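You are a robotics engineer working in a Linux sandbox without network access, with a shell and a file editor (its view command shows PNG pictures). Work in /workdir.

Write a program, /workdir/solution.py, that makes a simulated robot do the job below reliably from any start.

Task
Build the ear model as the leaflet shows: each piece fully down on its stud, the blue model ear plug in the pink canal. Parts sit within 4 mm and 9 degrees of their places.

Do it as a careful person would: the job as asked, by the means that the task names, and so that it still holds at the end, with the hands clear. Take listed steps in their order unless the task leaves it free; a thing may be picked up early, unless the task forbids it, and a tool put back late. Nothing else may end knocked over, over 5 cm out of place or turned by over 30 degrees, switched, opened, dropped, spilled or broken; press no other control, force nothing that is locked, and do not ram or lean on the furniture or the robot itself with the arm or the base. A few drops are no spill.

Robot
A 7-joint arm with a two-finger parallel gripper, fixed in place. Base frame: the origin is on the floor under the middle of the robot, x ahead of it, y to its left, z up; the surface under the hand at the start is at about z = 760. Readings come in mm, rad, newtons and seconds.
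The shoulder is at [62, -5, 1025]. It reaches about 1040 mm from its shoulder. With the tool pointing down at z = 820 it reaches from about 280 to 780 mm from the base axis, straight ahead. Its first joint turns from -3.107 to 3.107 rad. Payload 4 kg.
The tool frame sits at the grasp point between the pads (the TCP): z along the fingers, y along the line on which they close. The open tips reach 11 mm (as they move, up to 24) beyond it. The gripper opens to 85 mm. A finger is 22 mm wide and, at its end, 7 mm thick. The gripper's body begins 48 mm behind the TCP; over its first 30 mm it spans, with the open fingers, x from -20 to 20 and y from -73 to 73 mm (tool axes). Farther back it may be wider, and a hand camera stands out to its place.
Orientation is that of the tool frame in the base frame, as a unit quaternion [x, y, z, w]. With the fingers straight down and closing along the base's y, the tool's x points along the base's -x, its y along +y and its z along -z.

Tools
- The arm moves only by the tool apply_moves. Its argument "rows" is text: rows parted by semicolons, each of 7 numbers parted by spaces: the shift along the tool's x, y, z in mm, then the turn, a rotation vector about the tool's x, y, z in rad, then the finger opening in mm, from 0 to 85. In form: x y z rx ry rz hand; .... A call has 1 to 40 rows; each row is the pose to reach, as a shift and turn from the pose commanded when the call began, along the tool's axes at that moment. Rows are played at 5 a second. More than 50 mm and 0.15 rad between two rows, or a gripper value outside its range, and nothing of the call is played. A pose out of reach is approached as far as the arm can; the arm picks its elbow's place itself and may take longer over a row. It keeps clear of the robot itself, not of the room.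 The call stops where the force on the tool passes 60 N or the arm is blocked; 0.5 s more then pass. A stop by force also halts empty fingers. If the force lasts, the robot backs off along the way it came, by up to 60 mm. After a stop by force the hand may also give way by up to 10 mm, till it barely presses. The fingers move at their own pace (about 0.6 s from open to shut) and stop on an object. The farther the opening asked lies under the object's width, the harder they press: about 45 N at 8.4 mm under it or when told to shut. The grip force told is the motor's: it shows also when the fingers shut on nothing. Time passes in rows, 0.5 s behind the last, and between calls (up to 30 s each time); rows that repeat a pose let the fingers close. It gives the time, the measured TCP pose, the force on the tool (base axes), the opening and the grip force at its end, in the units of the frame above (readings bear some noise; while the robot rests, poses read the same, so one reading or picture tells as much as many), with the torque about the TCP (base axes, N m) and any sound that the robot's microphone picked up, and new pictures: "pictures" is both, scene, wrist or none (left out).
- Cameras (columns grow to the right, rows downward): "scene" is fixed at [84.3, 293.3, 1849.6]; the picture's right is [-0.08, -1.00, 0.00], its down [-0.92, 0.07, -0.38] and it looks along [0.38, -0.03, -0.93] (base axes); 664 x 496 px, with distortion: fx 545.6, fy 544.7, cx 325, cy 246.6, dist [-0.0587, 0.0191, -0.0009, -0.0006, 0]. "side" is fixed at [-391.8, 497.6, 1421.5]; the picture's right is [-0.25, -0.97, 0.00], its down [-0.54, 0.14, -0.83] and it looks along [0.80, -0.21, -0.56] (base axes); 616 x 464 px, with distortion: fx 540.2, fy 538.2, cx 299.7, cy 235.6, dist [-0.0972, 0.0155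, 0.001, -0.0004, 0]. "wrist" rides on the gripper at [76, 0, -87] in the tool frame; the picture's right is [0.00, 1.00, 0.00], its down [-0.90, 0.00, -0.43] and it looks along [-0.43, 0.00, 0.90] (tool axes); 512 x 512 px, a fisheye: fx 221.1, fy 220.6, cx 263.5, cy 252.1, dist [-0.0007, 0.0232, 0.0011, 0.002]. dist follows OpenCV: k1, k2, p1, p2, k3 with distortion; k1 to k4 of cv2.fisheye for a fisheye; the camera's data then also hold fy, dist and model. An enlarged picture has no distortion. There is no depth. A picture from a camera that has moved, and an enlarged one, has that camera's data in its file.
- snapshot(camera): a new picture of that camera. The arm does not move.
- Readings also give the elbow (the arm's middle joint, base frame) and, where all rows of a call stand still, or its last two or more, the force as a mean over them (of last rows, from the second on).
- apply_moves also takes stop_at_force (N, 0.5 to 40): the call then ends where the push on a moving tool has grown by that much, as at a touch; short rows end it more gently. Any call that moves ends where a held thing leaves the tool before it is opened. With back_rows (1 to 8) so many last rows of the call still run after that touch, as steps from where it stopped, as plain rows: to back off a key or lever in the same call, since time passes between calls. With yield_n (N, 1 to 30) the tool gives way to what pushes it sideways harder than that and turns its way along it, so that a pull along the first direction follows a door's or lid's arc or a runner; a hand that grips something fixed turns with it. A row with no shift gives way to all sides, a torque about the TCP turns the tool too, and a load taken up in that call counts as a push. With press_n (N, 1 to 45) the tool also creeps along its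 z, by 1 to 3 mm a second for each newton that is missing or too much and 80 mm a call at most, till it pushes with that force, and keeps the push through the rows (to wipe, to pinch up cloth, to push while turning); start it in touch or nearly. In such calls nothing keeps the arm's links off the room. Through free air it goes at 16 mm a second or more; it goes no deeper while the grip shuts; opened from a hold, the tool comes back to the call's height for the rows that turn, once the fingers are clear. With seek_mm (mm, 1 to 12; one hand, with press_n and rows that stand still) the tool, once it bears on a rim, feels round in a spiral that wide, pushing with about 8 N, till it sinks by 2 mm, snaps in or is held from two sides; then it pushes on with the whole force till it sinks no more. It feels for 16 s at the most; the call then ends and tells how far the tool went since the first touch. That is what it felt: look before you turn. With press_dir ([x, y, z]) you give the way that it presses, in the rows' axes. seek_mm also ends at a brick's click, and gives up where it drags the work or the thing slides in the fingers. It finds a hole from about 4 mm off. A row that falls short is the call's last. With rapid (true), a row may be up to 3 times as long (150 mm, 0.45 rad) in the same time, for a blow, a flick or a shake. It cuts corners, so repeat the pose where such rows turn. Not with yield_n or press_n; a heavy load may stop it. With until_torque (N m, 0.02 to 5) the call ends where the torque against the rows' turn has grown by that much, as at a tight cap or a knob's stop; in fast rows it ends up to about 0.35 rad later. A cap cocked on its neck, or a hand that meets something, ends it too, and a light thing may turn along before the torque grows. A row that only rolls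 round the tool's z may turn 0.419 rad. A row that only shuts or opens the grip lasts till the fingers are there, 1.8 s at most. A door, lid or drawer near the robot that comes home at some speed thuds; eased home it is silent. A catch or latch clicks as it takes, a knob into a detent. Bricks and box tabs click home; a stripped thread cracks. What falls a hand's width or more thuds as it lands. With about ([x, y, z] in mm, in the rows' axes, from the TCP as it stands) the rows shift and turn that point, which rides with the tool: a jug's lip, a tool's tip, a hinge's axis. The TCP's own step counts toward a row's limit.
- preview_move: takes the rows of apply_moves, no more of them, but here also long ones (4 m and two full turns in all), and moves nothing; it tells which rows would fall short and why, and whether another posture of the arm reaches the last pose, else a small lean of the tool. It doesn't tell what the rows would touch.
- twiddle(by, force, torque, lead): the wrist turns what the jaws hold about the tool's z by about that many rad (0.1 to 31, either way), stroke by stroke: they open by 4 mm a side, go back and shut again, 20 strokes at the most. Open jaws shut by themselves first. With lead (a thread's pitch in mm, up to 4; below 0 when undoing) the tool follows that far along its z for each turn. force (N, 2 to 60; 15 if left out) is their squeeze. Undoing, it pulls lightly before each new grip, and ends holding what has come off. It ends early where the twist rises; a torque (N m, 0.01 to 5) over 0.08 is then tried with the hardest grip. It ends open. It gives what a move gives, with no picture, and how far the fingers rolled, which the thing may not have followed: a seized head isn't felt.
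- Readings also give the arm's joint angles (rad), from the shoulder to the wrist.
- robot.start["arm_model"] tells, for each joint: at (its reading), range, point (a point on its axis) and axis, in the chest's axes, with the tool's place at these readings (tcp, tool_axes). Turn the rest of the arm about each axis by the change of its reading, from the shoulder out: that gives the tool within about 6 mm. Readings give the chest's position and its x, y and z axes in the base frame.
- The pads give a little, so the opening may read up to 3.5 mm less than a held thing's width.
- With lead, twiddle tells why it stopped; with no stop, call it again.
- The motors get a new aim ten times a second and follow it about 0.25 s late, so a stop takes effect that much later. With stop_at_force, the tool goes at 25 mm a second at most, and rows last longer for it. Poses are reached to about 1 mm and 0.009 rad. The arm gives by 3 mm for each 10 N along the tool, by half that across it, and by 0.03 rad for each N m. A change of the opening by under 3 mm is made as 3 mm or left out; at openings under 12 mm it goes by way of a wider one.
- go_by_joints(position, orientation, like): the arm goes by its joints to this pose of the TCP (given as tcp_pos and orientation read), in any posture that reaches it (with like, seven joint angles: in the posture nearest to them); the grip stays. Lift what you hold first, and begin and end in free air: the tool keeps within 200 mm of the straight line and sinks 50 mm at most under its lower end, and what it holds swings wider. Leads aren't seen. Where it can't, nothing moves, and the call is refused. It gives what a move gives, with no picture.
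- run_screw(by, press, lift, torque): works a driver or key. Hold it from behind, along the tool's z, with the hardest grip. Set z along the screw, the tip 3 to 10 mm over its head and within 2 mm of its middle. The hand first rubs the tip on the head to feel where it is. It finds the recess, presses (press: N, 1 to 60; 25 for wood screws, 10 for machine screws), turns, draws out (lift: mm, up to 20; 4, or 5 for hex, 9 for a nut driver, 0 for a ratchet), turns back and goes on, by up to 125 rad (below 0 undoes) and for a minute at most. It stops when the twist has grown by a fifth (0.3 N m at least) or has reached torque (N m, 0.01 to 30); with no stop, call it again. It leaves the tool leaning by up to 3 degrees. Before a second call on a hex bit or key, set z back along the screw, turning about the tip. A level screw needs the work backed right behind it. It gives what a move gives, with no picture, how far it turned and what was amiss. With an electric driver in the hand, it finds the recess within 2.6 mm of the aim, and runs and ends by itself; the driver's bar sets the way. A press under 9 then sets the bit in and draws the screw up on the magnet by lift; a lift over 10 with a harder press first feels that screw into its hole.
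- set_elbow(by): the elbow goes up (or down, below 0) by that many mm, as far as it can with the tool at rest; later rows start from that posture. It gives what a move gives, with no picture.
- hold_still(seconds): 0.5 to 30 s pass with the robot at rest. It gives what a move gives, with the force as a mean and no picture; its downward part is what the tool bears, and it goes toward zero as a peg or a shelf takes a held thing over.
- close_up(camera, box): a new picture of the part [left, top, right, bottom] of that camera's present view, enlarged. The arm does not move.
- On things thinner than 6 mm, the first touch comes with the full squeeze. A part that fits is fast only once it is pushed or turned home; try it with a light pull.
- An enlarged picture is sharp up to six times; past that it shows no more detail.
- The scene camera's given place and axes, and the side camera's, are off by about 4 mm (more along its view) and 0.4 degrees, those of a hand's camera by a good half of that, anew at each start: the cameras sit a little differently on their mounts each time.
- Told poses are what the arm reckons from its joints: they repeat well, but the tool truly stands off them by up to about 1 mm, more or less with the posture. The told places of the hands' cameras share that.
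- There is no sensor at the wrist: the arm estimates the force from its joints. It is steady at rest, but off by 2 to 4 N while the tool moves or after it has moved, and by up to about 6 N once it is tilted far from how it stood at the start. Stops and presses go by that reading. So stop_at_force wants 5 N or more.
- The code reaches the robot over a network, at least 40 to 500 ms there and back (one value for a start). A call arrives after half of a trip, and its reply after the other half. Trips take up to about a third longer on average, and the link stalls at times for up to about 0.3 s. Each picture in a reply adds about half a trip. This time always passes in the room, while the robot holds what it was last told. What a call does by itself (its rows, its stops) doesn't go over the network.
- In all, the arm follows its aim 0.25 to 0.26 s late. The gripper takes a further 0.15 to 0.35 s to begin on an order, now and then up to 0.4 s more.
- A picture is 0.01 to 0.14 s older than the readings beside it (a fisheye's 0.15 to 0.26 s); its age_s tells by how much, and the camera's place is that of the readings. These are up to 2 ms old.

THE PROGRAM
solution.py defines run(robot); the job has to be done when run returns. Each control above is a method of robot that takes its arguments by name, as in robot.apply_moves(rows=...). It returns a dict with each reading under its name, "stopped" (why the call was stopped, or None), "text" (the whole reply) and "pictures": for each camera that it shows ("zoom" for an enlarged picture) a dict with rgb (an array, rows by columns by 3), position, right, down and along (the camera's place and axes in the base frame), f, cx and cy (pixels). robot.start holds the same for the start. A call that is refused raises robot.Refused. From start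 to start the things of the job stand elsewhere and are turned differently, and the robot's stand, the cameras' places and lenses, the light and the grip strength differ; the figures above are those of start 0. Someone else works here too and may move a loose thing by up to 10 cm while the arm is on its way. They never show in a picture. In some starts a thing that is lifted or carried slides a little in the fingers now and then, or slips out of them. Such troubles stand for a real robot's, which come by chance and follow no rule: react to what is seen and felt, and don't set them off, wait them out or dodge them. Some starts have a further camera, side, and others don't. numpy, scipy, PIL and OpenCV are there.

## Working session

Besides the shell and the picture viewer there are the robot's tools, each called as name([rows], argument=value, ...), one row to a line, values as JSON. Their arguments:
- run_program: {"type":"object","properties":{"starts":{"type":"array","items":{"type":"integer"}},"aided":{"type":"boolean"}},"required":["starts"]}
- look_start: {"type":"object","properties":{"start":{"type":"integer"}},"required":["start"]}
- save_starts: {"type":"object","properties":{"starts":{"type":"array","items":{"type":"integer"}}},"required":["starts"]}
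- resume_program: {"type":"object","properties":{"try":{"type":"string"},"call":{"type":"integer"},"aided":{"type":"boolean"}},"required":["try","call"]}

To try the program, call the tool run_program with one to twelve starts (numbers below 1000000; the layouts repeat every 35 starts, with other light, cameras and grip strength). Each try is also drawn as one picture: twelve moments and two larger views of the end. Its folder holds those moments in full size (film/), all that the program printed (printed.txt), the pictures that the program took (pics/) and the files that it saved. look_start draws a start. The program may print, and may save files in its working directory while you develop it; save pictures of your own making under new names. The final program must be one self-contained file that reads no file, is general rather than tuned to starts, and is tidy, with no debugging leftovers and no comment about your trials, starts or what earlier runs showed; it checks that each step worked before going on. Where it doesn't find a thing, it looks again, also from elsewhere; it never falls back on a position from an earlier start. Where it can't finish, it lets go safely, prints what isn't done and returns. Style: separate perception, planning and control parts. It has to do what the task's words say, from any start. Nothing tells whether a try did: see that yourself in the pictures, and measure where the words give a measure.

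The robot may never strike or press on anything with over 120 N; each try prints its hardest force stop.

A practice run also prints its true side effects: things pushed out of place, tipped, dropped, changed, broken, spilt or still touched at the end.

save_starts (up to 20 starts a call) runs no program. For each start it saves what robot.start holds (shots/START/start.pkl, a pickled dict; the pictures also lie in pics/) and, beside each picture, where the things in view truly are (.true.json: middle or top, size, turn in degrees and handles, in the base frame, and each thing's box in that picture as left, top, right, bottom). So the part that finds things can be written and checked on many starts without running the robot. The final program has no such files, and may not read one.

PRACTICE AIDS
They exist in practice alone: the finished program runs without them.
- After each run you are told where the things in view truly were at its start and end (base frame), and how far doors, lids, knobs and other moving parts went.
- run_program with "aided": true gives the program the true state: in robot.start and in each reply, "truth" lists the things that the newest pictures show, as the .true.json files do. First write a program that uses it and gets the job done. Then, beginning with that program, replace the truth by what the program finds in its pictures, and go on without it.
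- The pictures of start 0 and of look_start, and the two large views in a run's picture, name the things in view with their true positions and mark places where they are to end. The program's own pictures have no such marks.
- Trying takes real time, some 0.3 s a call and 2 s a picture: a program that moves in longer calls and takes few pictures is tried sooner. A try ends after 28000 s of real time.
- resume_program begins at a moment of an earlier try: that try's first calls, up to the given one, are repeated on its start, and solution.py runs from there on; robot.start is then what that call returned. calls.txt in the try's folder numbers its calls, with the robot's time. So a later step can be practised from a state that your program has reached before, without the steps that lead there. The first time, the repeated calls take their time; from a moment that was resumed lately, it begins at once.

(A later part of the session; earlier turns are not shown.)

```bash
cd /workdir && ls dev dev/src tmp | head -100 && wc -l dev/src/*.py && cat dev/build.py && cat dev/src/10_geometry.py dev/src/20_kit.py
```

```text
dev:
__pycache__
ba.py
build.py
collect.py
data.py
export.py
lib0.py
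model.py
model2.py
mont.py
mosaic.py
ortho.py
outl.py
seg.py
src
t_base.py
t_loc.py
t_sight.py

dev/src:
10_geometry.py
20_kit.py
21_kit_data.py
25_hand.py
30_view.py
32_base.py
34_pieces.py
40_reach.py
50_arm.py

tmp:
a.png
b.png
ba.pkl
colours.pkl
g.py
lay.py
m0.png
m1.png
m2.png
models.pkl
models2.pkl
mosaic.png
mosaic5.png
outlines.pkl
plugfoot.pkl
r.py
seg.pkl
sol_now.py
v.py
  170 dev/src/10_geometry.py
  124 dev/src/20_kit.py
  112 dev/src/21_kit_data.py
   54 dev/src/25_hand.py
  242 dev/src/30_view.py
  174 dev/src/32_base.py
  162 dev/src/34_pieces.py
  131 dev/src/40_reach.py
  123 dev/src/50_arm.py
 1292 total
import glob,sys,os
def source(): return ''.join(open(f).read() for f in sorted(glob.glob('/workdir/dev/src/*.py')))
def load():
    import types
    open('/workdir/tmp/sol_now.py','w').write(source()); sys.path.insert(0,'/workdir/tmp')
    import importlib; importlib.invalidate_caches(); sys.dont_write_bytecode=True
    return importlib.import_module('sol_now')
if __name__=='__main__':
    s=source()
    for extra in sys.argv[1:]: s+='\n\n'+open(extra).read()
    open('/workdir/solution.py','w').write(s); compile(s,'solution.py','exec'); print(len(s.splitlines()),'lines')
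"""Builds the ear model: finds each piece, grips it and seats it on its stud.

Parts of this file: geometry helpers, descriptions of the kit and the hand,
perception, planning, control, and the job itself. Units are mm, rad and N.
Poses are 4 x 4 matrices in the robot's base frame unless said otherwise.
"""
import itertools
import string
from dataclasses import dataclass
from functools import cached_property

import cv2
import numpy as np
from scipy import ndimage
from scipy.optimize import least_squares
from scipy.spatial import ConvexHull, cKDTree
from scipy.spatial.transform import Rotation

# ======================================================================
# Geometry helpers
# ======================================================================

DEG = np.pi / 180
UP = np.array([0.0, 0.0, 1.0])


def pose(rotation=np.eye(3), position=(0, 0, 0)):
    matrix = np.eye(4)
    matrix[:3, :3] = rotation
    matrix[:3, 3] = position
    return matrix


def shift(x=0.0, y=0.0, z=0.0):
    return pose(position=(x, y, z))


def turn(x=0.0, y=0.0, z=0.0):
    """The pose that turns by this rotation vector."""
    return pose(cv2.Rodrigues(np.array([x, y, z], float))[0])


def twist(vector):
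    """The pose made of a shift (first three numbers) and a turn (last three)."""
    return shift(*vector[:3]) @ turn(*vector[3:])


def inverse(frame):
    return pose(frame[:3, :3].T, -frame[:3, :3].T @ frame[:3, 3])


def apply(frame, points):
    return np.asarray(points) @ frame[:3, :3].T + frame[:3, 3]


def rotation_vector(frame):
    return Rotation.from_matrix(frame[:3, :3]).as_rotvec()


def difference(first, second):
    """Distance and angle between two poses."""
    relative = inverse(first) @ second
    return np.linalg.norm(relative[:3, 3]), np.linalg.norm(rotation_vector(relative))


def tilt_of(frame):
    return np.arccos(np.clip(frame[2, 2], -1, 1))


def yaw_of(frame):
    return np.arctan2(frame[1, 0] - frame[0, 1], frame[0, 0] + frame[1, 1])


def unit(vectors):
    return vectors / (np.linalg.norm(vectors, axis=-1, keepdims=True) + 1e-12)


def wrap(angle):
    return (angle + np.pi) % (2 * np.pi) - np.pi


def turn_onto(source, target):
    """The shortest turn that brings one direction onto another."""
    axis = np.cross(source, target)
    angle = np.arctan2(np.linalg.norm(axis), np.dot(source, target))
    if np.linalg.norm(axis) < 1e-9:
        axis = np.cross(source, np.roll(source, 1) * (1, -1, 2))
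    return turn(*unit(axis) * angle)


def with_height(points, z=0.0):
    return np.column_stack([points, np.broadcast_to(z, len(points))])


def resample(polygon, step):
    """Evenly spaced points round a closed polygon."""
    closed = np.vstack([polygon, polygon[:1]])
    length = np.r_[0, np.cumsum(np.linalg.norm(np.diff(closed, axis=0), axis=1))]
    at = np.linspace(0, length[-1], max(8, int(length[-1] / step)), endpoint=False)
    return np.column_stack([np.interp(at, length, closed[:, k]) for k in (0, 1)])


def outward_normals(polygon, span=1):
    tangent = np.roll(polygon, -span, 0) - np.roll(polygon, span, 0)
    following = np.roll(polygon, -1, 0)
    area = np.sum(polygon[:, 0] * following[:, 1] - polygon[:, 1] * following[:, 0])
    return unit(tangent[:, ::-1] * (1, -1)) * np.sign(area)


def rectangle(x0, y0, x1, y1):
    return np.array([(x0, y0), (x1, y0), (x1, y1), (x0, y1)], float)


def polygon_from(text):
    return np.array(text.replace(',', ' ').split(), float).reshape(-1, 2)


def sample(image, pixels):
    """Image values at fractional (column, row) places, given as a 2-D array."""
    pixels = pixels.astype(np.float32)
    return cv2.remap(image, pixels[..., 0], pixels[..., 1], cv2.INTER_LINEAR,
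                     borderMode=cv2.BORDER_REPLICATE)


def disc(radius):
    size = 2 * max(1, int(round(radius))) + 1
    return cv2.getStructuringElement(cv2.MORPH_ELLIPSE, (size, size))


def largest_contour(mask):
    contours = cv2.findContours(mask.astype(np.uint8), cv2.RETR_EXTERNAL,
                                cv2.CHAIN_APPROX_NONE)[0]
    return max(contours, key=len)[:, 0].astype(float)


def outside(polygon, points):
    """How far each point lies outside a polygon; below zero within it."""
    contour = polygon.astype(np.float32)
    return -np.array([cv2.pointPolygonTest(contour, (float(p[0]), float(p[1])), True) for p in points])


def grid_within(polygon, step):
    axes = [np.arange(low, high, step) for low, high in zip(polygon.min(0), polygon.max(0))]
    grid = np.stack(np.meshgrid(*axes), -1).reshape(-1, 2)
    return grid[outside(polygon, grid) < 0]


def ring(centre, radius, count=16):
    """Points on a level circle."""
    angles = np.arange(count) * 2 * np.pi / count
    return centre + radius * with_height(np.column_stack([np.cos(angles), np.sin(angles)]))


def behind_boxes(frame, boxes, eye, points):
    """Which points are hidden from an eye by boxes, given by low and high corners in a frame."""
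    origin = apply(inverse(frame), eye)
    way = apply(inverse(frame), points) - origin
    way[np.abs(way) < 1e-9] = 1e-9
    hidden = np.zeros(len(points), bool)
    for low, high in boxes:
        first, second = (low - origin) / way, (high - origin) / way
        enter = np.minimum(first, second).max(1)
        hidden |= (enter < np.maximum(first, second).min(1)) & (enter > 0) & (enter < 1)
    return hidden


def box_distances(boxes, points):
    """Each point's distance from the nearest box; below zero inside one."""
    excess = np.maximum(boxes[:, None, 0] - points, points - boxes[:, None, 1])
    return (np.linalg.norm(np.maximum(excess, 0), axis=2) + np.minimum(excess.max(2), 0)).min(0)


# ======================================================================
# The kit. The model frame lies on the base plate, at its middle: x runs
# from the outer ear to the nerve, y away from the label.
# ======================================================================

PLATE = rectangle(-160, -83, 160, 83)
PLATE_THICKNESS = 14.0
BOARD = rectangle(-335, -150, 335, 150)
BOARD_THICKNESS = 8.0
STUD = rectangle(-4, -2.5, 4, 2.5)
STUD_HEIGHT = 6.0
RELIEF_SYMBOLS = string.digits + string.ascii_uppercase + string.ascii_lowercase


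class Piece:
    """A piece, in a frame at the mouth of its socket that has the model's axes once seated.

    The outline is its footprint. The relief is the height of its top on an even grid
    over the outline's bounds: a word for each row, a symbol for each 0.3 mm above 9 mm.
    """

    def __init__(self, name, colour, seat, stud_angle, rounding, outline, relief):
        self.name = name
        self.colour = np.array(colour, float)
        self.seat = shift(*seat)
        self.socket = apply(turn(z=stud_angle * DEG), with_height(STUD))
        self.rounding = rounding
        self.outline = polygon_from(outline)
        self.relief = 9 + 0.3 * np.array([[RELIEF_SYMBOLS.index(symbol) for symbol in row]
                                          for row in relief.split()])
        self.area = cv2.contourArea(self.outline.astype(np.float32))
        self.length = 2 * cv2.minEnclosingCircle(self.outline.astype(np.float32))[1]
        self.spacing = 0.9 if self.length > 100 else 0.5

    def top(self, places, inset):
        """Height of the top at places that lie so far inside the outline."""
        cells = (places - self.outline.min(0)) / np.ptp(self.outline, axis=0)
        height = ndimage.map_coordinates(self.relief.T, (cells * (np.array(self.relief.T.shape) - 1)).T,
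                                         order=1, mode='nearest')
        short = np.maximum(self.rounding - inset, 0)
        return height - self.rounding + np.sqrt(self.rounding ** 2 - short ** 2)

    def skin(self, step):
        """Points all over the piece, about this far apart."""
        rim, inner = resample(self.outline, step), grid_within(self.outline, step)
        rings = [rim - outward_normals(rim) * inset for inset in (0.1, 0.35, 0.8) if inset > step / 6]
        upper = np.vstack([*rings, inner])
        wall = self.top(rim, 0)
        return np.vstack([with_height(upper, self.top(upper, -outside(self.outline, upper))),
                          *(with_height(rim, wall * share)
                            for share in np.linspace(0, 1, int(wall.max() / step) + 2)),
                          with_height(inner)])

    @cached_property
    def surface(self):
        return self.skin(self.spacing)

    @cached_property
    def cloud(self):
        return self.skin(3 * self.spacing)

    @cached_property
    def hull(self):
        return ConvexHull(self.cloud)

    @cached_property
    def corners(self):
        return self.cloud[self.hull.vertices]

    @cached_property
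    def middle(self):
        """The centre of mass."""
        inner = grid_within(self.outline, 1.0)
        height = self.top(inner, -outside(self.outline, inner))
        return np.average(with_height(inner, height / 2), axis=0, weights=height)

    @cached_property
    def radius(self):
        return np.linalg.norm(self.corners - self.middle, axis=1).max()

    @cached_property
    def rests(self):
        """The turns in which the piece can lie still on a flat top; upright comes first."""
        arms = self.corners - self.middle
        rocked = np.array([(turn(z=angle) @ turn(x=6 * DEG))[:3, :3] @ -UP
                           for angle in np.arange(0, 360, 30) * DEG])
        rests = [np.eye(4)]
        faces = self.hull.equations
        feet = self.middle - faces[:, :3] * (faces @ [*self.middle, 1])[:, None]
        for down in faces[(feet @ faces[:, :3].T + faces[:, 3]).max(1) < 0.01, :3]:
            if all(apply(rest, down)[2] > -np.cos(14 * DEG) for rest in rests):
                rest = turn_onto(down, -UP)
                if (apply(rest, arms) @ rocked.T).max(0).min() > (arms @ down).max():
                    rests.append(rest)
        return rests


def outline_on_plate(piece, margin=0.0):
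    rim = resample(piece.outline, 0.5)
    return rim + margin * outward_normals(rim, 2) + piece.seat[:2, 3]


def rounded_rectangle(x0, y0, x1, y1, radius):
    centres = np.repeat(rectangle(x0 + radius, y0 + radius, x1 - radius, y1 - radius), 5, axis=0)
    angles = np.pi + np.add.outer(np.arange(4), np.linspace(0, 1, 5)).ravel() * np.pi / 2
    return centres + radius * np.column_stack([np.cos(angles), np.sin(angles)])


# What is printed on the plate, from the lowest layer up. Each place of a piece is printed too.
BOARD_COLOUR, PLATE_COLOUR = (80, 62, 48), (232, 226, 218)
PLACE_COLOUR, LINE_COLOUR = (218, 204, 178), (135, 108, 85)
PRINT = {
    'bone': ((205, 182, 138), polygon_from('''
        155,-71.7 150,-76 144.5,-78.1 21,-78 -25,-74.6 -69,-68.1 -91,-61.5 -98.8,-48.7 -92.8,70.7
        -89.5,75.6 55,77.7 144.5,77.7 150,75.6 155,71.4''')),
    'band': ((215, 172, 113), rounded_rectangle(-92.8, -62.1, -73.8, 73.8, 4)),
    'cavity': ((190, 138, 122), polygon_from('''
        49.8,51.9 53.9,49.4 57.9,45.7 61.8,41.2 67.6,27.8 68,22.2 59.3,-3.6 43.6,-23.4 39,-27
        20,-28.5 17,-27 12.3,-23.5 10.3,-21 7,4 8,12 2.5,17.5 -0.3,22.5 -1.9,28.4 -1.9,34.9
        -0.8,39.6 2.4,45.9 7,50.7 11.3,53.5 17.6,55.7 30.5,56.1 37.8,55.7 45,53.7''')),
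    'label': ((32, 60, 88), rounded_rectangle(-67.1, -73, 19.1, -54.9, 3.2)),
}
```

```bash
cd /workdir && cat dev/src/25_hand.py dev/src/30_view.py
```

```text
# ======================================================================
# The hand, in the tool frame
# ======================================================================

FULL_GAP = 85.0
PAD_HALF_WIDTH = 11.0
PAD_LENGTH = 37.5
POINTING_DOWN = pose(np.diag([-1.0, 1.0, -1.0]))
CAMERA_MOUNT = pose(np.array([[0, -0.9027, -0.4303], [1, 0, 0], [0, -0.4303, 0.9027]]),
                    (75.65, 0, -86.9))
WIDEST_SIGHT = 58 * DEG     # an enlarged picture's corners must stay this near the camera's axis
WRIST_BOXES = np.array([
    [(60, -16, -116), (97, 16, -80)],       # camera
    [(-57, -18, -121), (-30, 18, -81)],     # cable block
    [(30, -49, -161), (77, 49, -138)],      # wrist's sensor head
    [(-46, -46, -370), (46, 46, -100)],     # flange and wrist
], float)


def tip_reach(gap):
    """How far the finger tips stand beyond the TCP; they swing on links."""
    return np.sqrt(57.15 ** 2 - (gap / 2 - 5.3) ** 2) - 32.7


def gripper_boxes(gap):
    """Low and high corners of both pads, pad holders and knuckles, and of the palm."""
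    inner, tip = gap / 2, tip_reach(gap)
    right = np.array([
        [(-PAD_HALF_WIDTH, inner, tip - PAD_LENGTH), (PAD_HALF_WIDTH, inner + 7, tip)],
        [(-7.5, inner + 7, tip - 45), (7.5, inner + 13.5, tip - 6)],
        [(-18, inner + 0.5, tip - 70), (18, inner + 32, tip - 39)],
    ])
    left = right * (1, -1, 1)
    left[:, :, 1] = left[:, ::-1, 1]
    return np.vstack([right, left, [[(-20, -45, -100), (20, 45, -48)]]])


def box_corners(boxes):
    picks = np.array(list(itertools.product((0, 1), repeat=3)))
    return boxes[:, picks, np.arange(3)].reshape(-1, 3)


def hand_boxes(gap):
    return np.vstack([gripper_boxes(gap), WRIST_BOXES])


def hand_corners(gap):
    return box_corners(hand_boxes(gap))


def behind_hand(tool, gap, eye, points):
    return behind_boxes(tool, gripper_boxes(gap) + [[-0.5], [0.5]], eye, points)


# ======================================================================
# Perception: pictures, and fitting a model to the edges in them
# ======================================================================

def told_pose(picture):
    """A camera's pose as its picture gives it."""
    u, _, vt = np.linalg.svd(np.column_stack([picture[k] for k in ('right', 'down', 'along')]))
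    return pose(u @ vt, picture['position'])


class View:
    """A picture with its camera, and the hand as it stood when it was taken."""

    def __init__(self, picture, camera=None, tool=None, gap=None):
        self.picture = picture
        self.rgb = picture['rgb']
        self.camera = told_pose(picture) if camera is None else camera
        self.tool, self.gap = tool, gap
        self.screens = []
        self.focal = np.array([picture['f'], picture.get('fy', picture['f'])])
        self.centre = np.array([picture['cx'], picture['cy']])
        self.size = np.array(self.rgb.shape[1::-1])

    def project(self, points):
        local = (np.atleast_2d(points) - self.camera[:3, 3]) @ self.camera[:3, :3]
        model = self.picture.get('model')
        if model == 'fisheye':
            radius = np.hypot(local[:, 0], local[:, 1]) + 1e-9
            angle = np.arctan2(radius, local[:, 2])
            bent = angle * np.polyval([*self.picture['dist'][3::-1], 1], angle ** 2)
            plane = local[:, :2] * (bent / radius)[:, None]
        else:
            plane = local[:, :2] / np.maximum(local[:, 2:], 1e-3)
            if model:
                k1, k2 = self.picture['dist'][:2]
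                square = np.minimum((plane ** 2).sum(1, keepdims=True), 1.0)
                plane = plane * (1 + k1 * square + k2 * square ** 2)
        return plane * self.focal + self.centre

    def rays(self, pixels):
        """Directions of sight of an enlarged picture's pixels."""
        return unit(with_height((pixels - self.centre) / self.focal, 1.0) @ self.camera[:3, :3].T)

    def scale(self, point):
        """Pixels to the mm at this point of an enlarged picture."""
        return self.focal[0] / max((point - self.camera[:3, 3]) @ self.camera[:3, 2], 1.0)

    def contains(self, pixels, margin=2):
        return ((pixels > margin) & (pixels < self.size - 1 - margin)).all(-1)

    def hidden(self, points):
        """Which points lie behind the hand or behind a screen (a frame with boxes)."""
        hidden = np.zeros(len(points), bool)
        if self.tool is not None:
            hidden |= behind_hand(self.tool, self.gap, self.camera[:3, 3], points)
        for frame, boxes in self.screens:
            hidden |= behind_boxes(frame, boxes, self.camera[:3, 3], points)
        return hidden

    def flatten(self, frame, half_size, cell):
        """The plane z = 0 of a frame as a top view (rows along y), and its valid cells."""
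        xs, ys = (np.arange(-h, h + cell / 2, cell) for h in half_size)
        grid = np.stack(np.meshgrid(xs, ys), -1)
        points = apply(frame, with_height(grid.reshape(-1, 2)))
        pixels = self.project(points).reshape(grid.shape)
        valid = self.contains(pixels)
        if self.tool is not None:
            valid &= ~behind_hand(self.tool, self.gap, self.camera[:3, 3], points).reshape(valid.shape)
        return sample(self.rgb, pixels), valid

    @cached_property
    def colour(self):
        return log_colour(cv2.GaussianBlur(self.rgb.astype(np.float32), (0, 0), 0.9))

    @cached_property
    def colour_bins(self):
        index = (self.colour - (2.0, -1.3, -1.2)) / (0.15, 0.04, 0.05)
        index = np.clip(index, 0, np.array(COLOUR_BINS) - 1).astype(int)
        return np.ravel_multi_index(np.moveaxis(index, -1, 0), COLOUR_BINS)

    def likeness(self, inside, outside):
        """For each pixel, how much more its colour is like one region than like another."""
        shares = []
        for region in (inside, outside):
            counts = np.bincount(self.colour_bins[region], minlength=np.prod(COLOUR_BINS))
            counts = counts.reshape(COLOUR_BINS).astype(np.float32) / max(region.sum(), 1)
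            shares.append(ndimage.gaussian_filter(counts, 0.8) + 1e-6)
        return (shares[0] / (shares[0] + shares[1])).ravel()[self.colour_bins]


COLOUR_BINS = (25, 68, 64)


def log_colour(rgb):
    """Brightness, red against green and green against blue, as logarithms."""
    red, green, blue = np.moveaxis(np.log(np.asarray(rgb, np.float32) + 10), -1, 0)
    return np.stack([(red + green + blue) / 3, red - green, green - blue], -1)


@dataclass
class Matches:
    """Model points, each with the plane through a camera in which it was seen."""
    points: np.ndarray
    normals: np.ndarray
    levels: np.ndarray
    weights: np.ndarray

    @classmethod
    def seen(cls, view, points, pixels, directions, weights):
        along = directions[:, ::-1] * (-1, 1)
        normals = unit(np.cross(view.rays(pixels + along), view.rays(pixels)))
        return cls(points, normals, normals @ view.camera[:3, 3], weights)

    @classmethod
    def none(cls):
        return cls(*np.zeros((2, 0, 3)), *np.zeros((2, 0)))

    @classmethod
    def joined(cls, parts):
        return cls(*(np.concatenate(field) for field in zip(*(vars(p).values() for p in parts))))

    def misses(self, frame):
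        return (apply(frame, self.points) * self.normals).sum(1) - self.levels

    def share(self, frame, tolerance):
        """The part of the points that fit this pose; a mere handful never counts as much."""
        fits = self.weights * np.exp(-(self.misses(frame) / tolerance) ** 2)
        return fits.sum() / max(len(fits), 40)


@dataclass
class Prior:
    """An expected pose, with the spread of shifts and turns along the given axes."""
    frame: np.ndarray
    spread: tuple
    axes: np.ndarray


def solve_pose(frame, matches, tolerance, prior):
    """The pose that puts the model points into their planes; stray ones count little."""
    firmness = np.kron(np.eye(2), prior.axes.T) / np.array(prior.spread)[:, None]
    for _ in range(3):
        miss = matches.misses(frame)
        arms = matches.points @ frame[:3, :3].T
        slopes = np.hstack([matches.normals, np.cross(arms, matches.normals)])
        weights = matches.weights / (1 + (miss / tolerance) ** 2) ** 2 / tolerance ** 2 / 4
        away = np.r_[frame[:3, 3] - prior.frame[:3, 3],
                     rotation_vector(frame @ inverse(prior.frame))]
        step = -np.linalg.solve(slopes.T @ (slopes * weights[:, None]) + firmness.T @ firmness,
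                                slopes.T @ (weights * miss) + firmness.T @ firmness @ away)
        frame = pose(turn(*step[3:])[:3, :3] @ frame[:3, :3], frame[:3, 3] + step[:3])
    return frame


def profiles(image, pixels, directions, offsets):
    """Image values along short lines through the pixels, smoothed across the lines."""
    lines = pixels[:, None] + directions[:, None] * offsets[:, None]
    across = directions[:, None, ::-1] * (-1, 1)
    return sum(sample(image, lines + across * k) for k in (-1.2, 0, 1.2)) / 3


def peaks(scores, offsets):
    """Place and height of the highest score in each row, between the samples."""
    best = np.clip(scores.argmax(1), 1, len(offsets) - 2)
    left, top, right = (scores[np.arange(len(best)), best + k] for k in (-1, 0, 1))
    fraction = np.clip(0.5 * (left - right) / np.minimum(left - 2 * top + right, -1e-9), -1, 1)
    return offsets[best] + fraction * (offsets[1] - offsets[0]), top, best


def silhouette(piece, frame, view):
    """A piece's outline in a picture: its model points, their pixels, outward directions."""
    pixels = view.project(apply(frame, piece.surface))
    cell = 1.15 * piece.spacing * view.scale(frame[:3, 3])
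    corner = pixels.min(0) - 3 * cell
    cells = np.minimum(np.round((pixels - corner) / cell), 600).astype(int)
    mask = np.zeros(cells.max(0)[::-1] + 4, np.uint8)
    mask[cells[:, 1], cells[:, 0]] = 1
    border = ndimage.gaussian_filter1d(largest_contour(mask), 1.5, axis=0, mode='wrap')
    directions = outward_normals(border)
    outer = np.flatnonzero(cv2.erode(mask, np.ones((5, 5)))[cells[:, 1], cells[:, 0]] == 0)
    chosen = outer[cKDTree(pixels[outer]).query((border + 2 * directions) * cell + corner)[1]]
    return piece.surface[chosen], pixels[chosen], directions


def filled(view, outline):
    return cv2.fillPoly(np.zeros(view.size[::-1], np.uint8), [np.round(outline).astype(np.int32)], 1)


def hand_mask(view, point):
    """The pixels where the hand stands in front of things as far away as the point."""
    coarse = np.stack(np.meshgrid(*(np.arange(2, n, 4.0) for n in view.size)), -1)
    reach = np.linalg.norm(point - view.camera[:3, 3]) + 40
    eye = view.camera[:3, 3]
    hidden = behind_hand(view.tool, view.gap, eye, eye + reach * view.rays(coarse.reshape(-1, 2)))
    hidden = hidden.reshape(coarse.shape[:2]).astype(np.uint8)
    return cv2.resize(hidden, tuple(map(int, view.size)), interpolation=cv2.INTER_NEAREST) > 0


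def piece_likeness(piece, frame, view, doubt):
    """Likeness to the piece of each pixel, learnt in and round its expected outline."""
    scale = view.scale(frame[:3, 3])
    mask = filled(view, silhouette(piece, frame, view)[1])
    depth = (cv2.distanceTransform(mask, cv2.DIST_L2, 3)
             - cv2.distanceTransform(1 - mask, cv2.DIST_L2, 3)) / scale
    inside = (depth > min(doubt, 2.0)) & ~hand_mask(view, frame[:3, 3])
    return view.likeness(inside, (depth < -doubt) & (depth > -doubt - 7))


def match_edges(piece, frame, view, likeness, reach):
    """Matches a piece's outline with the colour edges within this many mm of it."""
    points, pixels, directions = silhouette(piece, frame, view)
    keep = view.contains(pixels, 4) & ~view.hidden(apply(frame, points))
    if not keep.any():
        return Matches.none()
    points, pixels, directions = points[keep], pixels[keep], directions[keep]
    scale = view.scale(frame[:3, 3])
    side = max(3, int(round(1.0 * scale / 0.7)))
    count = int(reach * scale / 0.7) + 2
    offsets = 0.7 * np.arange(-count - side, count + side + 1)
    total = np.cumsum(profiles(likeness, pixels, directions, offsets), 1)
    drop = (2 * total[:, side:-side] - total[:, :-2 * side] - total[:, 2 * side:]) / side
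    colours = profiles(view.colour, pixels, directions, offsets) * (1.0, 2.0, 2.0)
    change = np.linalg.norm(colours[:, 2:] - colours[:, :-2], axis=2)[:, side - 1:1 - side]
    offsets = offsets[side:-side]
    nearness = np.exp(-0.5 * (offsets / (reach * scale)) ** 2)
    found, _, best = peaks(change * np.maximum(drop + 0.15, 0.03) * nearness, offsets)
    rows = np.arange(len(best))
    weights = np.clip(1.5 * drop[rows, best] + 0.3, 0, 1) * np.clip(change[rows, best] / 0.05 - 0.3, 0, 1)
    return Matches.seen(view, points, pixels + directions * found[:, None], directions, weights)


def fit_edges(piece, frame, views, prior, reaches=(2.5, 1.5, 1.0, 0.8)):
    """Refines a piece's pose; also gives, per view, the share of its outline that fits."""
    for number, reach in enumerate(reaches):
        if number % 2 == 0:
            likenesses = [piece_likeness(piece, frame, view, 0.5 * reach) for view in views]
        parts = [match_edges(piece, frame, view, likeness, reach)
                 for view, likeness in zip(views, likenesses)]
        frame = solve_pose(frame, Matches.joined(parts), 0.45 * reach, prior)
    return frame, np.array([part.share(frame, 0.55) for part in parts])
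```

```bash
cd /workdir && cat dev/src/32_base.py dev/src/34_pieces.py
```

```text
# ======================================================================
# Perception: the base plate, the work board, and the hand camera's mount
# ======================================================================

def draw_plate(half_size, cell, lines=False):
    """A top view of the empty plate on the board, laid out as View.flatten does."""
    def corners(polygon):
        return [np.round((polygon + half_size) / cell * 16).astype(np.int32)]

    image = np.empty((*np.round(np.array(half_size[::-1]) * 2 / cell + 1).astype(int), 3), np.uint8)
    image[:] = BOARD_COLOUR
    places = [(PLACE_COLOUR, outline_on_plate(piece, 0.75)) for piece in KIT if piece.seat[2, 3] == 0]
    for colour, polygon in [(PLATE_COLOUR, PLATE), *PRINT.values(), *places]:
        cv2.fillPoly(image, corners(polygon), colour, cv2.LINE_AA, 4)
    for _, polygon in places if lines else []:
        cv2.polylines(image, corners(polygon), True, LINE_COLOUR, 4, cv2.LINE_AA, 4)
    return image


def contrasts(rgb):
    """Colours in a form that suits template matching under any light."""
    return log_colour(rgb) * np.array([1, 3, 3], np.float32)


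def search_plate(view, guess, reach, turns, cell):
    """The best fit of the plate's picture within a distance of a guess: score and pose."""
    half_size = np.array([180, 96])
    template = cv2.resize(contrasts(draw_plate(half_size, 1.0)),
                          tuple(int(n) for n in 2 * half_size // cell + 1), interpolation=cv2.INTER_AREA)
    radius = cell * np.ceil((reach + 205) / cell)
    top, valid = view.flatten(guess, (radius, radius), cell)
    if not valid.any():
        return 0.0, guess
    top = contrasts(top)
    top[~valid] = top[valid].mean(0)
    top += np.random.default_rng(0).normal(0, 0.03, top.shape).astype(np.float32)
    window = cell * np.ceil(reach / cell) + half_size
    best = (0.0, guess)
    for angle in turns:
        spin = turn(z=angle)[:2, :2]
        turned = cv2.warpAffine(top, np.column_stack([spin, (radius - spin @ window) / cell]),
                                tuple(int(n) for n in 2 * window / cell + 1),
                                flags=cv2.INTER_LINEAR | cv2.WARP_INVERSE_MAP,
                                borderMode=cv2.BORDER_REPLICATE)
        _, score, _, place = cv2.minMaxLoc(cv2.matchTemplate(turned, template, cv2.TM_CCOEFF_NORMED))
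        if score > best[0]:
            best = (score, guess @ turn(z=angle) @ shift(*np.array(place) * cell + half_size - window))
    return best


def find_plate(view, guess, reach):
    """Looks for the plate at any turn: score and pose."""
    _, rough = search_plate(view, guess, reach, np.arange(0, 360, 5) * DEG, 6)
    return search_plate(view, rough, 12, np.arange(-4, 4.1, 0.5) * DEG, 2)


class PrintEdges:
    """Points on the printed lines and edges, with the look of the print across each."""
    STEP, HALF = 0.15, 9

    def __init__(self):
        rims = [resample(outline_on_plate(piece, 0.75), 2.0) for piece in KIT if piece.seat[2, 3] == 0]
        rims += [resample(PRINT[name][1], 2.0) for name in ('band', 'label', 'cavity')]
        points = np.vstack(rims)
        normals = np.vstack([outward_normals(rim) for rim in rims])
        half_size = np.array([165, 88])
        drawing = cv2.GaussianBlur(draw_plate(half_size, 0.1, lines=True), (0, 0), 2.5)
        offsets = np.arange(-self.HALF, self.HALF + 1) * self.STEP
        across = points[:, None] + normals[:, None] * offsets[:, None]
        slopes = np.diff(contrasts(sample(drawing, (across + half_size) / 0.1)), axis=1)
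        strength = np.linalg.norm(slopes, axis=(1, 2))
        keep = strength > 0.06
        self.points, self.normals = with_height(points[keep]), with_height(normals[keep])
        self.patterns = slopes[keep] / strength[keep, None, None]

    def match(self, view, plate, reach, covered=None):
        """Finds the print in a picture, within this many mm of where it is expected."""
        places = apply(plate, self.points)
        pixels = view.project(places)
        keep = view.contains(pixels, 12) & ~view.hidden(places)
        if covered is not None:
            keep[keep] = ~covered[tuple(pixels[keep].astype(int).T[::-1])]
        if not keep.any():
            return Matches.none()
        places, normals = places[keep], self.normals[keep] @ plate[:3, :3].T
        count = int(reach / self.STEP)
        offsets = np.arange(-count - self.HALF, count + self.HALF + 1) * self.STEP
        along = np.cross(normals, plate[:3, 2])
        lines = places[:, None] + normals[:, None] * offsets[:, None]
        colours = sum(sample(view.colour, view.project((lines + along[:, None] * side).reshape(-1, 3))
                             .reshape(*lines.shape[:2], 2)) for side in (-0.5, 0, 0.5)) * (1, 3, 3) / 3
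        windows = np.lib.stride_tricks.sliding_window_view(np.diff(colours, axis=1), 2 * self.HALF, 1)
        response = np.einsum('nsck,nkc->ns', windows, self.patterns[keep])
        likeness = response / np.sqrt((windows ** 2).sum((2, 3)) + 0.02 ** 2)
        found, _, best = peaks(response * np.maximum(likeness, 0) ** 2, offsets[self.HALF:-self.HALF])
        weights = np.clip(2.5 * (likeness[np.arange(len(best)), best] - 0.4), 0, 1)
        origin = view.camera[:3, 3]
        planes = unit(np.cross(places + normals * found[:, None] - origin, along))
        return Matches(self.points[keep], planes, planes @ origin, weights)


def refit_plate(edges, view, plate, covered=None):
    """Corrects the plate's place and turn from one picture; also gives the share that fits."""
    prior = Prior(plate, (3, 3, 0.3, 0.001, 0.001, 0.02), plate[:3, :3])
    for reach in (3.0, 1.2, 0.8):
        matches = edges.match(view, plate, reach, covered)
        plate = solve_pose(plate, matches, 0.35 * reach, prior)
    return plate, matches.share(plate, 0.35)


def calibrate(edges, views, plate):
    """From views of the plate: its pose, the error in the camera's mount, the share that fits.

    The unknowns are the mount, the plate, and a small error of the arm in each view.
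    """
    spread = np.array([(3, 0.005), (10, 0.003)] + [(0.4, 0.001)] * len(views)).repeat(3, axis=1)
    spread[1, 5] = 0.1
    unknown = np.zeros(spread.shape)

    def as_told(values):
        return [view.camera @ twist(error) @ inverse(twist(values[0])) @ inverse(view.camera)
                @ plate @ twist(values[1]) for view, error in zip(views, values[2:])]

    def misses(flat, parts, weights):
        found = [part.misses(frame) for part, frame in zip(parts, as_told(flat.reshape(-1, 6)))]
        return np.r_[np.concatenate(found) * weights, flat / spread.ravel()]

    for reach in (7.0, 4.0, 2.0, 1.0, 0.8):
        parts = [edges.match(view, frame, reach) for view, frame in zip(views, as_told(unknown))]
        trust = np.concatenate([part.weights for part in parts])
        for _ in range(3):
            miss = misses(unknown.ravel(), parts, 1.0)[:len(trust)]
            weights = trust / (1 + (miss / (0.4 * reach)) ** 2) / reach
            unknown = least_squares(misses, unknown.ravel(), x_scale=spread.ravel(), max_nfev=3,
                                    args=(parts, weights)).x.reshape(-1, 6)
    shares = [part.share(frame, 0.4) for part, frame in zip(parts, as_told(unknown))]
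    return plate @ twist(unknown[1]), twist(unknown[0]), np.median(shares)


def colour_cast(views, plate):
    """What the light and the camera add to a true colour, judged by the plate's print."""
    half_size = np.array([160, 84])
    printed = log_colour(draw_plate(half_size, 2.0))
    tops = [view.flatten(plate, half_size, 2.0) for view in views]
    return np.median(np.vstack([(log_colour(top) - printed)[valid] for top, valid in tops]), axis=0)


def find_board(views, plate):
    """The dark work board's pose (its top) from the brightness step round its edge."""
    level = plate @ shift(z=-PLATE_THICKNESS)
    half_size, cell = np.array([500, 330]), 2.0
    tops, valid = zip(*(view.flatten(level, half_size, cell) for view in views))
    rim = resample(BOARD, 8)
    normals = outward_normals(rim)
    steps = [(cv2.GaussianBlur(log_colour(top)[..., 0], (0, 0), 1), cv2.erode(ok.astype(np.float32), disc(4)))
             for top, ok in zip(tops, valid)]

    def scores(moves):
        spins = np.array([turn(z=move[2])[:2, :2].T for move in moves])
        centre, side = (rim @ spins + moves[:, None, :2] + half_size) / cell, normals @ spins * 2
        total, count = 0.0, 1e-3
        for brightness, ok in steps:
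            seen = sample(ok, centre)
            total += seen * np.clip(sample(brightness, centre + side) - sample(brightness, centre - side), -0.1, 0.25)
            count += seen
        return (total / count).mean(1)

    best = np.array([0.0, 30.0, 0.0])
    for span, step in (((120, 120, 14 * DEG), (8, 8, 2 * DEG)), ((8, 8, 2 * DEG), (1, 1, 0.25 * DEG))):
        moves = best + np.array(list(itertools.product(*(np.arange(-a, a + b / 2, b) for a, b in zip(span, step)))))
        best = moves[scores(moves).argmax()]
    return level @ shift(*best[:2]) @ turn(z=best[2])


# ======================================================================
# Perception: the pieces
# ======================================================================

TABLE_COLOUR = (129, 114, 91)


@dataclass
class Sighting:
    """A patch of a piece's colour: its rim on a level plane, as seen from an eye."""
    rim: np.ndarray
    place: np.ndarray
    eye: np.ndarray
    score: float


class TopView:
    """A view laid flat at the height of lying pieces, in true colours."""

    def __init__(self, view, cast, plate, centre, radius, cell):
        self.view, self.radius, self.cell = view, radius, cell
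        self.frame = shift(centre[0], centre[1], plate[2, 3] - 6)
        top, self.valid = view.flatten(self.frame, (radius, radius), cell)
        self.colours = cv2.GaussianBlur(log_colour(top), (0, 0), 0.8) - cast.astype(np.float32)
        self.printed = np.zeros_like(self.valid)
        self.on_plate = self.region(apply(plate, with_height(PLATE * 1.01)))
        if self.on_plate.any():
            self.on_plate |= self.region(apply(plate, with_height(PLATE, -PLATE_THICKNESS)))
            self.printed = self.like_print(plate) & self.on_plate

    def cells(self, points):
        """Where points show in this view."""
        eye = self.view.camera[:3, 3]
        places = eye + (points - eye) * ((self.frame[2, 3] - eye[2]) / (points[:, 2:] - eye[2]))
        return (places[:, :2] - self.frame[:2, 3] + self.radius) / self.cell

    def places(self, cells):
        return apply(self.frame, with_height(np.atleast_2d(cells) * self.cell - self.radius))

    def region(self, rim):
        return cv2.fillPoly(np.zeros(self.valid.shape, np.uint8), [np.round(self.cells(rim)).astype(np.int32)], 1) > 0

    def like_print(self, plate):
        """The cells whose hue is that of the plate's print at their place, or next to it."""
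        half_size = np.array([170, 93])
        corners = self.cells(apply(plate, with_height(PLATE))).astype(np.float32)
        warp = cv2.getPerspectiveTransform((PLATE + half_size).astype(np.float32), corners)
        drawing = log_colour(cv2.warpPerspective(draw_plate(half_size, 1.0), warp, self.valid.shape))
        near = disc(2.5 / self.cell)
        excess = np.maximum(self.colours - cv2.dilate(drawing, near), cv2.erode(drawing, near) - self.colours)
        return (excess[..., 1:] < (0.07, 0.12)).all(-1)

    def unlikeness(self, piece):
        """How far each cell's colour is from the piece's, in units of its usual spread."""
        wanted = log_colour(piece.colour)
        apart = np.linalg.norm((wanted - log_colour(TABLE_COLOUR))[1:])
        away = self.colours - wanted
        light = np.maximum(away[..., 0] / 0.45, -away[..., 0] / min(0.2 + 1.5 * apart, 0.6))
        hue = np.linalg.norm(away[..., 1:], axis=-1) / (0.035 + 0.14 * apart)
        return np.hypot(light, hue)

    def sightings(self, piece, ignored=None):
        """The patches that may be the piece, the best first."""
        unlikeness = np.minimum(self.unlikeness(piece), 5)
        usable = self.valid & ~self.printed if ignored is None else self.valid & ~self.printed & ~ignored
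        found = []
        for level in (0.9, 1.3, 1.8, 2.4):
            mask = ((unlikeness < level) & usable).astype(np.uint8)
            mask = cv2.morphologyEx(mask, cv2.MORPH_CLOSE, disc(1.2 / self.cell))
            mask = cv2.morphologyEx(mask, cv2.MORPH_OPEN, disc(1.2 / self.cell))
            for contour in cv2.findContours(mask, cv2.RETR_EXTERNAL, cv2.CHAIN_APPROX_NONE)[0]:
                if 0.2 < cv2.contourArea(contour) * self.cell ** 2 / piece.area < 3.5:
                    found.append(self.judge(piece, contour, unlikeness))
        best = []
        for sighting in sorted(found, key=lambda s: -s.score):
            if sighting.score > 0.03 and all(np.linalg.norm(sighting.place - b.place) > 20 for b in best):
                best.append(sighting)
        return best

    def judge(self, piece, contour, unlikeness):
        """Scores a patch by its size, colour, sharp rim, and the bare top round it."""
        patch = cv2.fillPoly(np.zeros(self.valid.shape, np.uint8), [contour], 1)
        beyond = cv2.distanceTransform(1 - patch, cv2.DIST_L2, 3) * self.cell
        inside, rim, round_it = patch > 0, (beyond > 1) & (beyond < 3.5), (beyond > 4) & (beyond < 16)
        moments = cv2.moments(contour)
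        area = moments['m00'] * self.cell ** 2 / piece.area
        length = 2 * cv2.minEnclosingCircle(contour)[1] * self.cell / piece.length
        size = np.exp(-(np.log(area / np.clip(area, 0.9, 1.9)) / 0.45) ** 2
                      - (np.log(length / np.clip(length, 0.95, 1.3)) / 0.22) ** 2)
        typical = np.median(unlikeness[inside])
        sharp = np.clip((np.percentile(unlikeness[rim], 30) - typical) / 1.2, 0, 1) if rim.any() else 0
        bare = (np.abs(self.colours - log_colour(TABLE_COLOUR) + (0.35, 0, 0)) < (0.62, 0.15, 0.17)).all(-1)
        lying = np.clip(2.2 * np.mean((bare | self.on_plate)[round_it]) - 0.8, 0, 1)
        whole = 1.0 if self.valid[rim].all() and not patch[[0, -1]].any() and not patch[:, [0, -1]].any() else 0.3
        return Sighting(self.places(contour[:, 0]), self.places(np.array([moments['m10'], moments['m01']]) / moments['m00'])[0],
                        self.view.camera[:3, 3], size * sharp * lying * whole * np.exp(-(typical / 1.6) ** 2))


def bounding_planes(sightings):
    """Planes through the eyes that touch the patches all round: normals and levels."""
    ways = ring(np.zeros(3), 1.0, 24)
    normals, levels = [], []
    for sighting in sightings:
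        touching = sighting.rim[(sighting.rim @ ways.T).argmax(0)]
        normals.append(unit(np.cross(touching - sighting.eye, np.cross(UP, ways))))
        levels.append(normals[-1] @ sighting.eye)
    return np.vstack(normals), np.concatenate(levels)


def rough_poses(piece, sightings, count=8):
    """Distinct poses in which the piece's hull fills the sighted patches well."""
    normals, levels = bounding_planes(sightings)
    rests = piece.rests + [turn(z=way) @ turn(x=20 * DEG) @ turn(z=-way) for way in np.arange(0, 360, 60) * DEG]
    trials = []
    for rest in rests:
        turns = np.array([turn(z=yaw) @ rest for yaw in np.arange(0, 360, 10) * DEG])
        room = levels - (normals @ turns[:, :3, :3] @ piece.corners.T).max(2)
        places = room @ np.linalg.pinv(normals).T
        errors = np.abs(room - places @ normals.T).mean(1)
        dips = np.flatnonzero((errors <= np.roll(errors, 1)) & (errors <= np.roll(errors, -1)))
        trials += [shift(*places[k]) @ turns[k] for k in dips[np.argsort(errors[dips])[:4]]]
    refined = []
    for frame in trials:
        prior = Prior(frame, (10, 10, 10, 0.15, 0.15, 0.3), np.eye(3))
        for tolerance in (3.0, 2.0, 1.5):
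            touching = piece.corners[(normals @ frame[:3, :3] @ piece.corners.T).argmax(1)]
            matches = Matches(touching, normals, levels, np.ones(len(levels)))
            frame = solve_pose(frame, matches, tolerance, prior)
        refined.append((np.abs(matches.misses(frame)).mean() + 0.15 * (tilt_of(frame) > 45 * DEG), frame))
    refined.sort(key=lambda entry: entry[0])
    distinct = []
    for error, frame in refined:
        if error < refined[0][0] + 0.6 and all(difference(frame, other)[1] > 14 * DEG for other in distinct):
            distinct.append(frame)
    return distinct[:count]


def socket_evidence(piece, frame, views):
    """Above 0 if a dark socket shows where this pose turns it to a camera; below 0 if not."""
    votes = []
    for view in views:
        if unit(view.camera[:3, 3] - frame[:3, 3]) @ frame[:3, 2] < -0.25:
            mouth, lip = (apply(frame, with_height(resample(piece.socket[:, :2] * size, 1.0))) for size in (0.5, 1.55))
            if not view.hidden(mouth).any():
                dark, light = (np.median(sample(view.colour, view.project(p)[None])[0, :, 0]) for p in (mouth, lip))
                votes.append(np.clip((light - dark - 0.1) / 0.1, -1, 1))
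    return np.mean(votes) if votes else 0.0


def locate(piece, views, sightings):
    """The pose of a loose piece from close views, and the share of its outline that fits."""
    results = []
    for rough in rough_poses(piece, sightings):
        frame, shares = fit_edges(piece, rough, views, Prior(rough, (3, 3, 3, 0.1, 0.1, 0.1), np.eye(3)))
        merit = shares.mean() + 0.08 * socket_evidence(piece, frame, views) + 0.04 * (tilt_of(frame) < 45 * DEG)
        results.append((merit, shares.mean(), frame))
    results.sort(key=lambda entry: -entry[0])
    DEBUG[:] = results
    return results[0][2], results[0][1]
DEBUG = []
```

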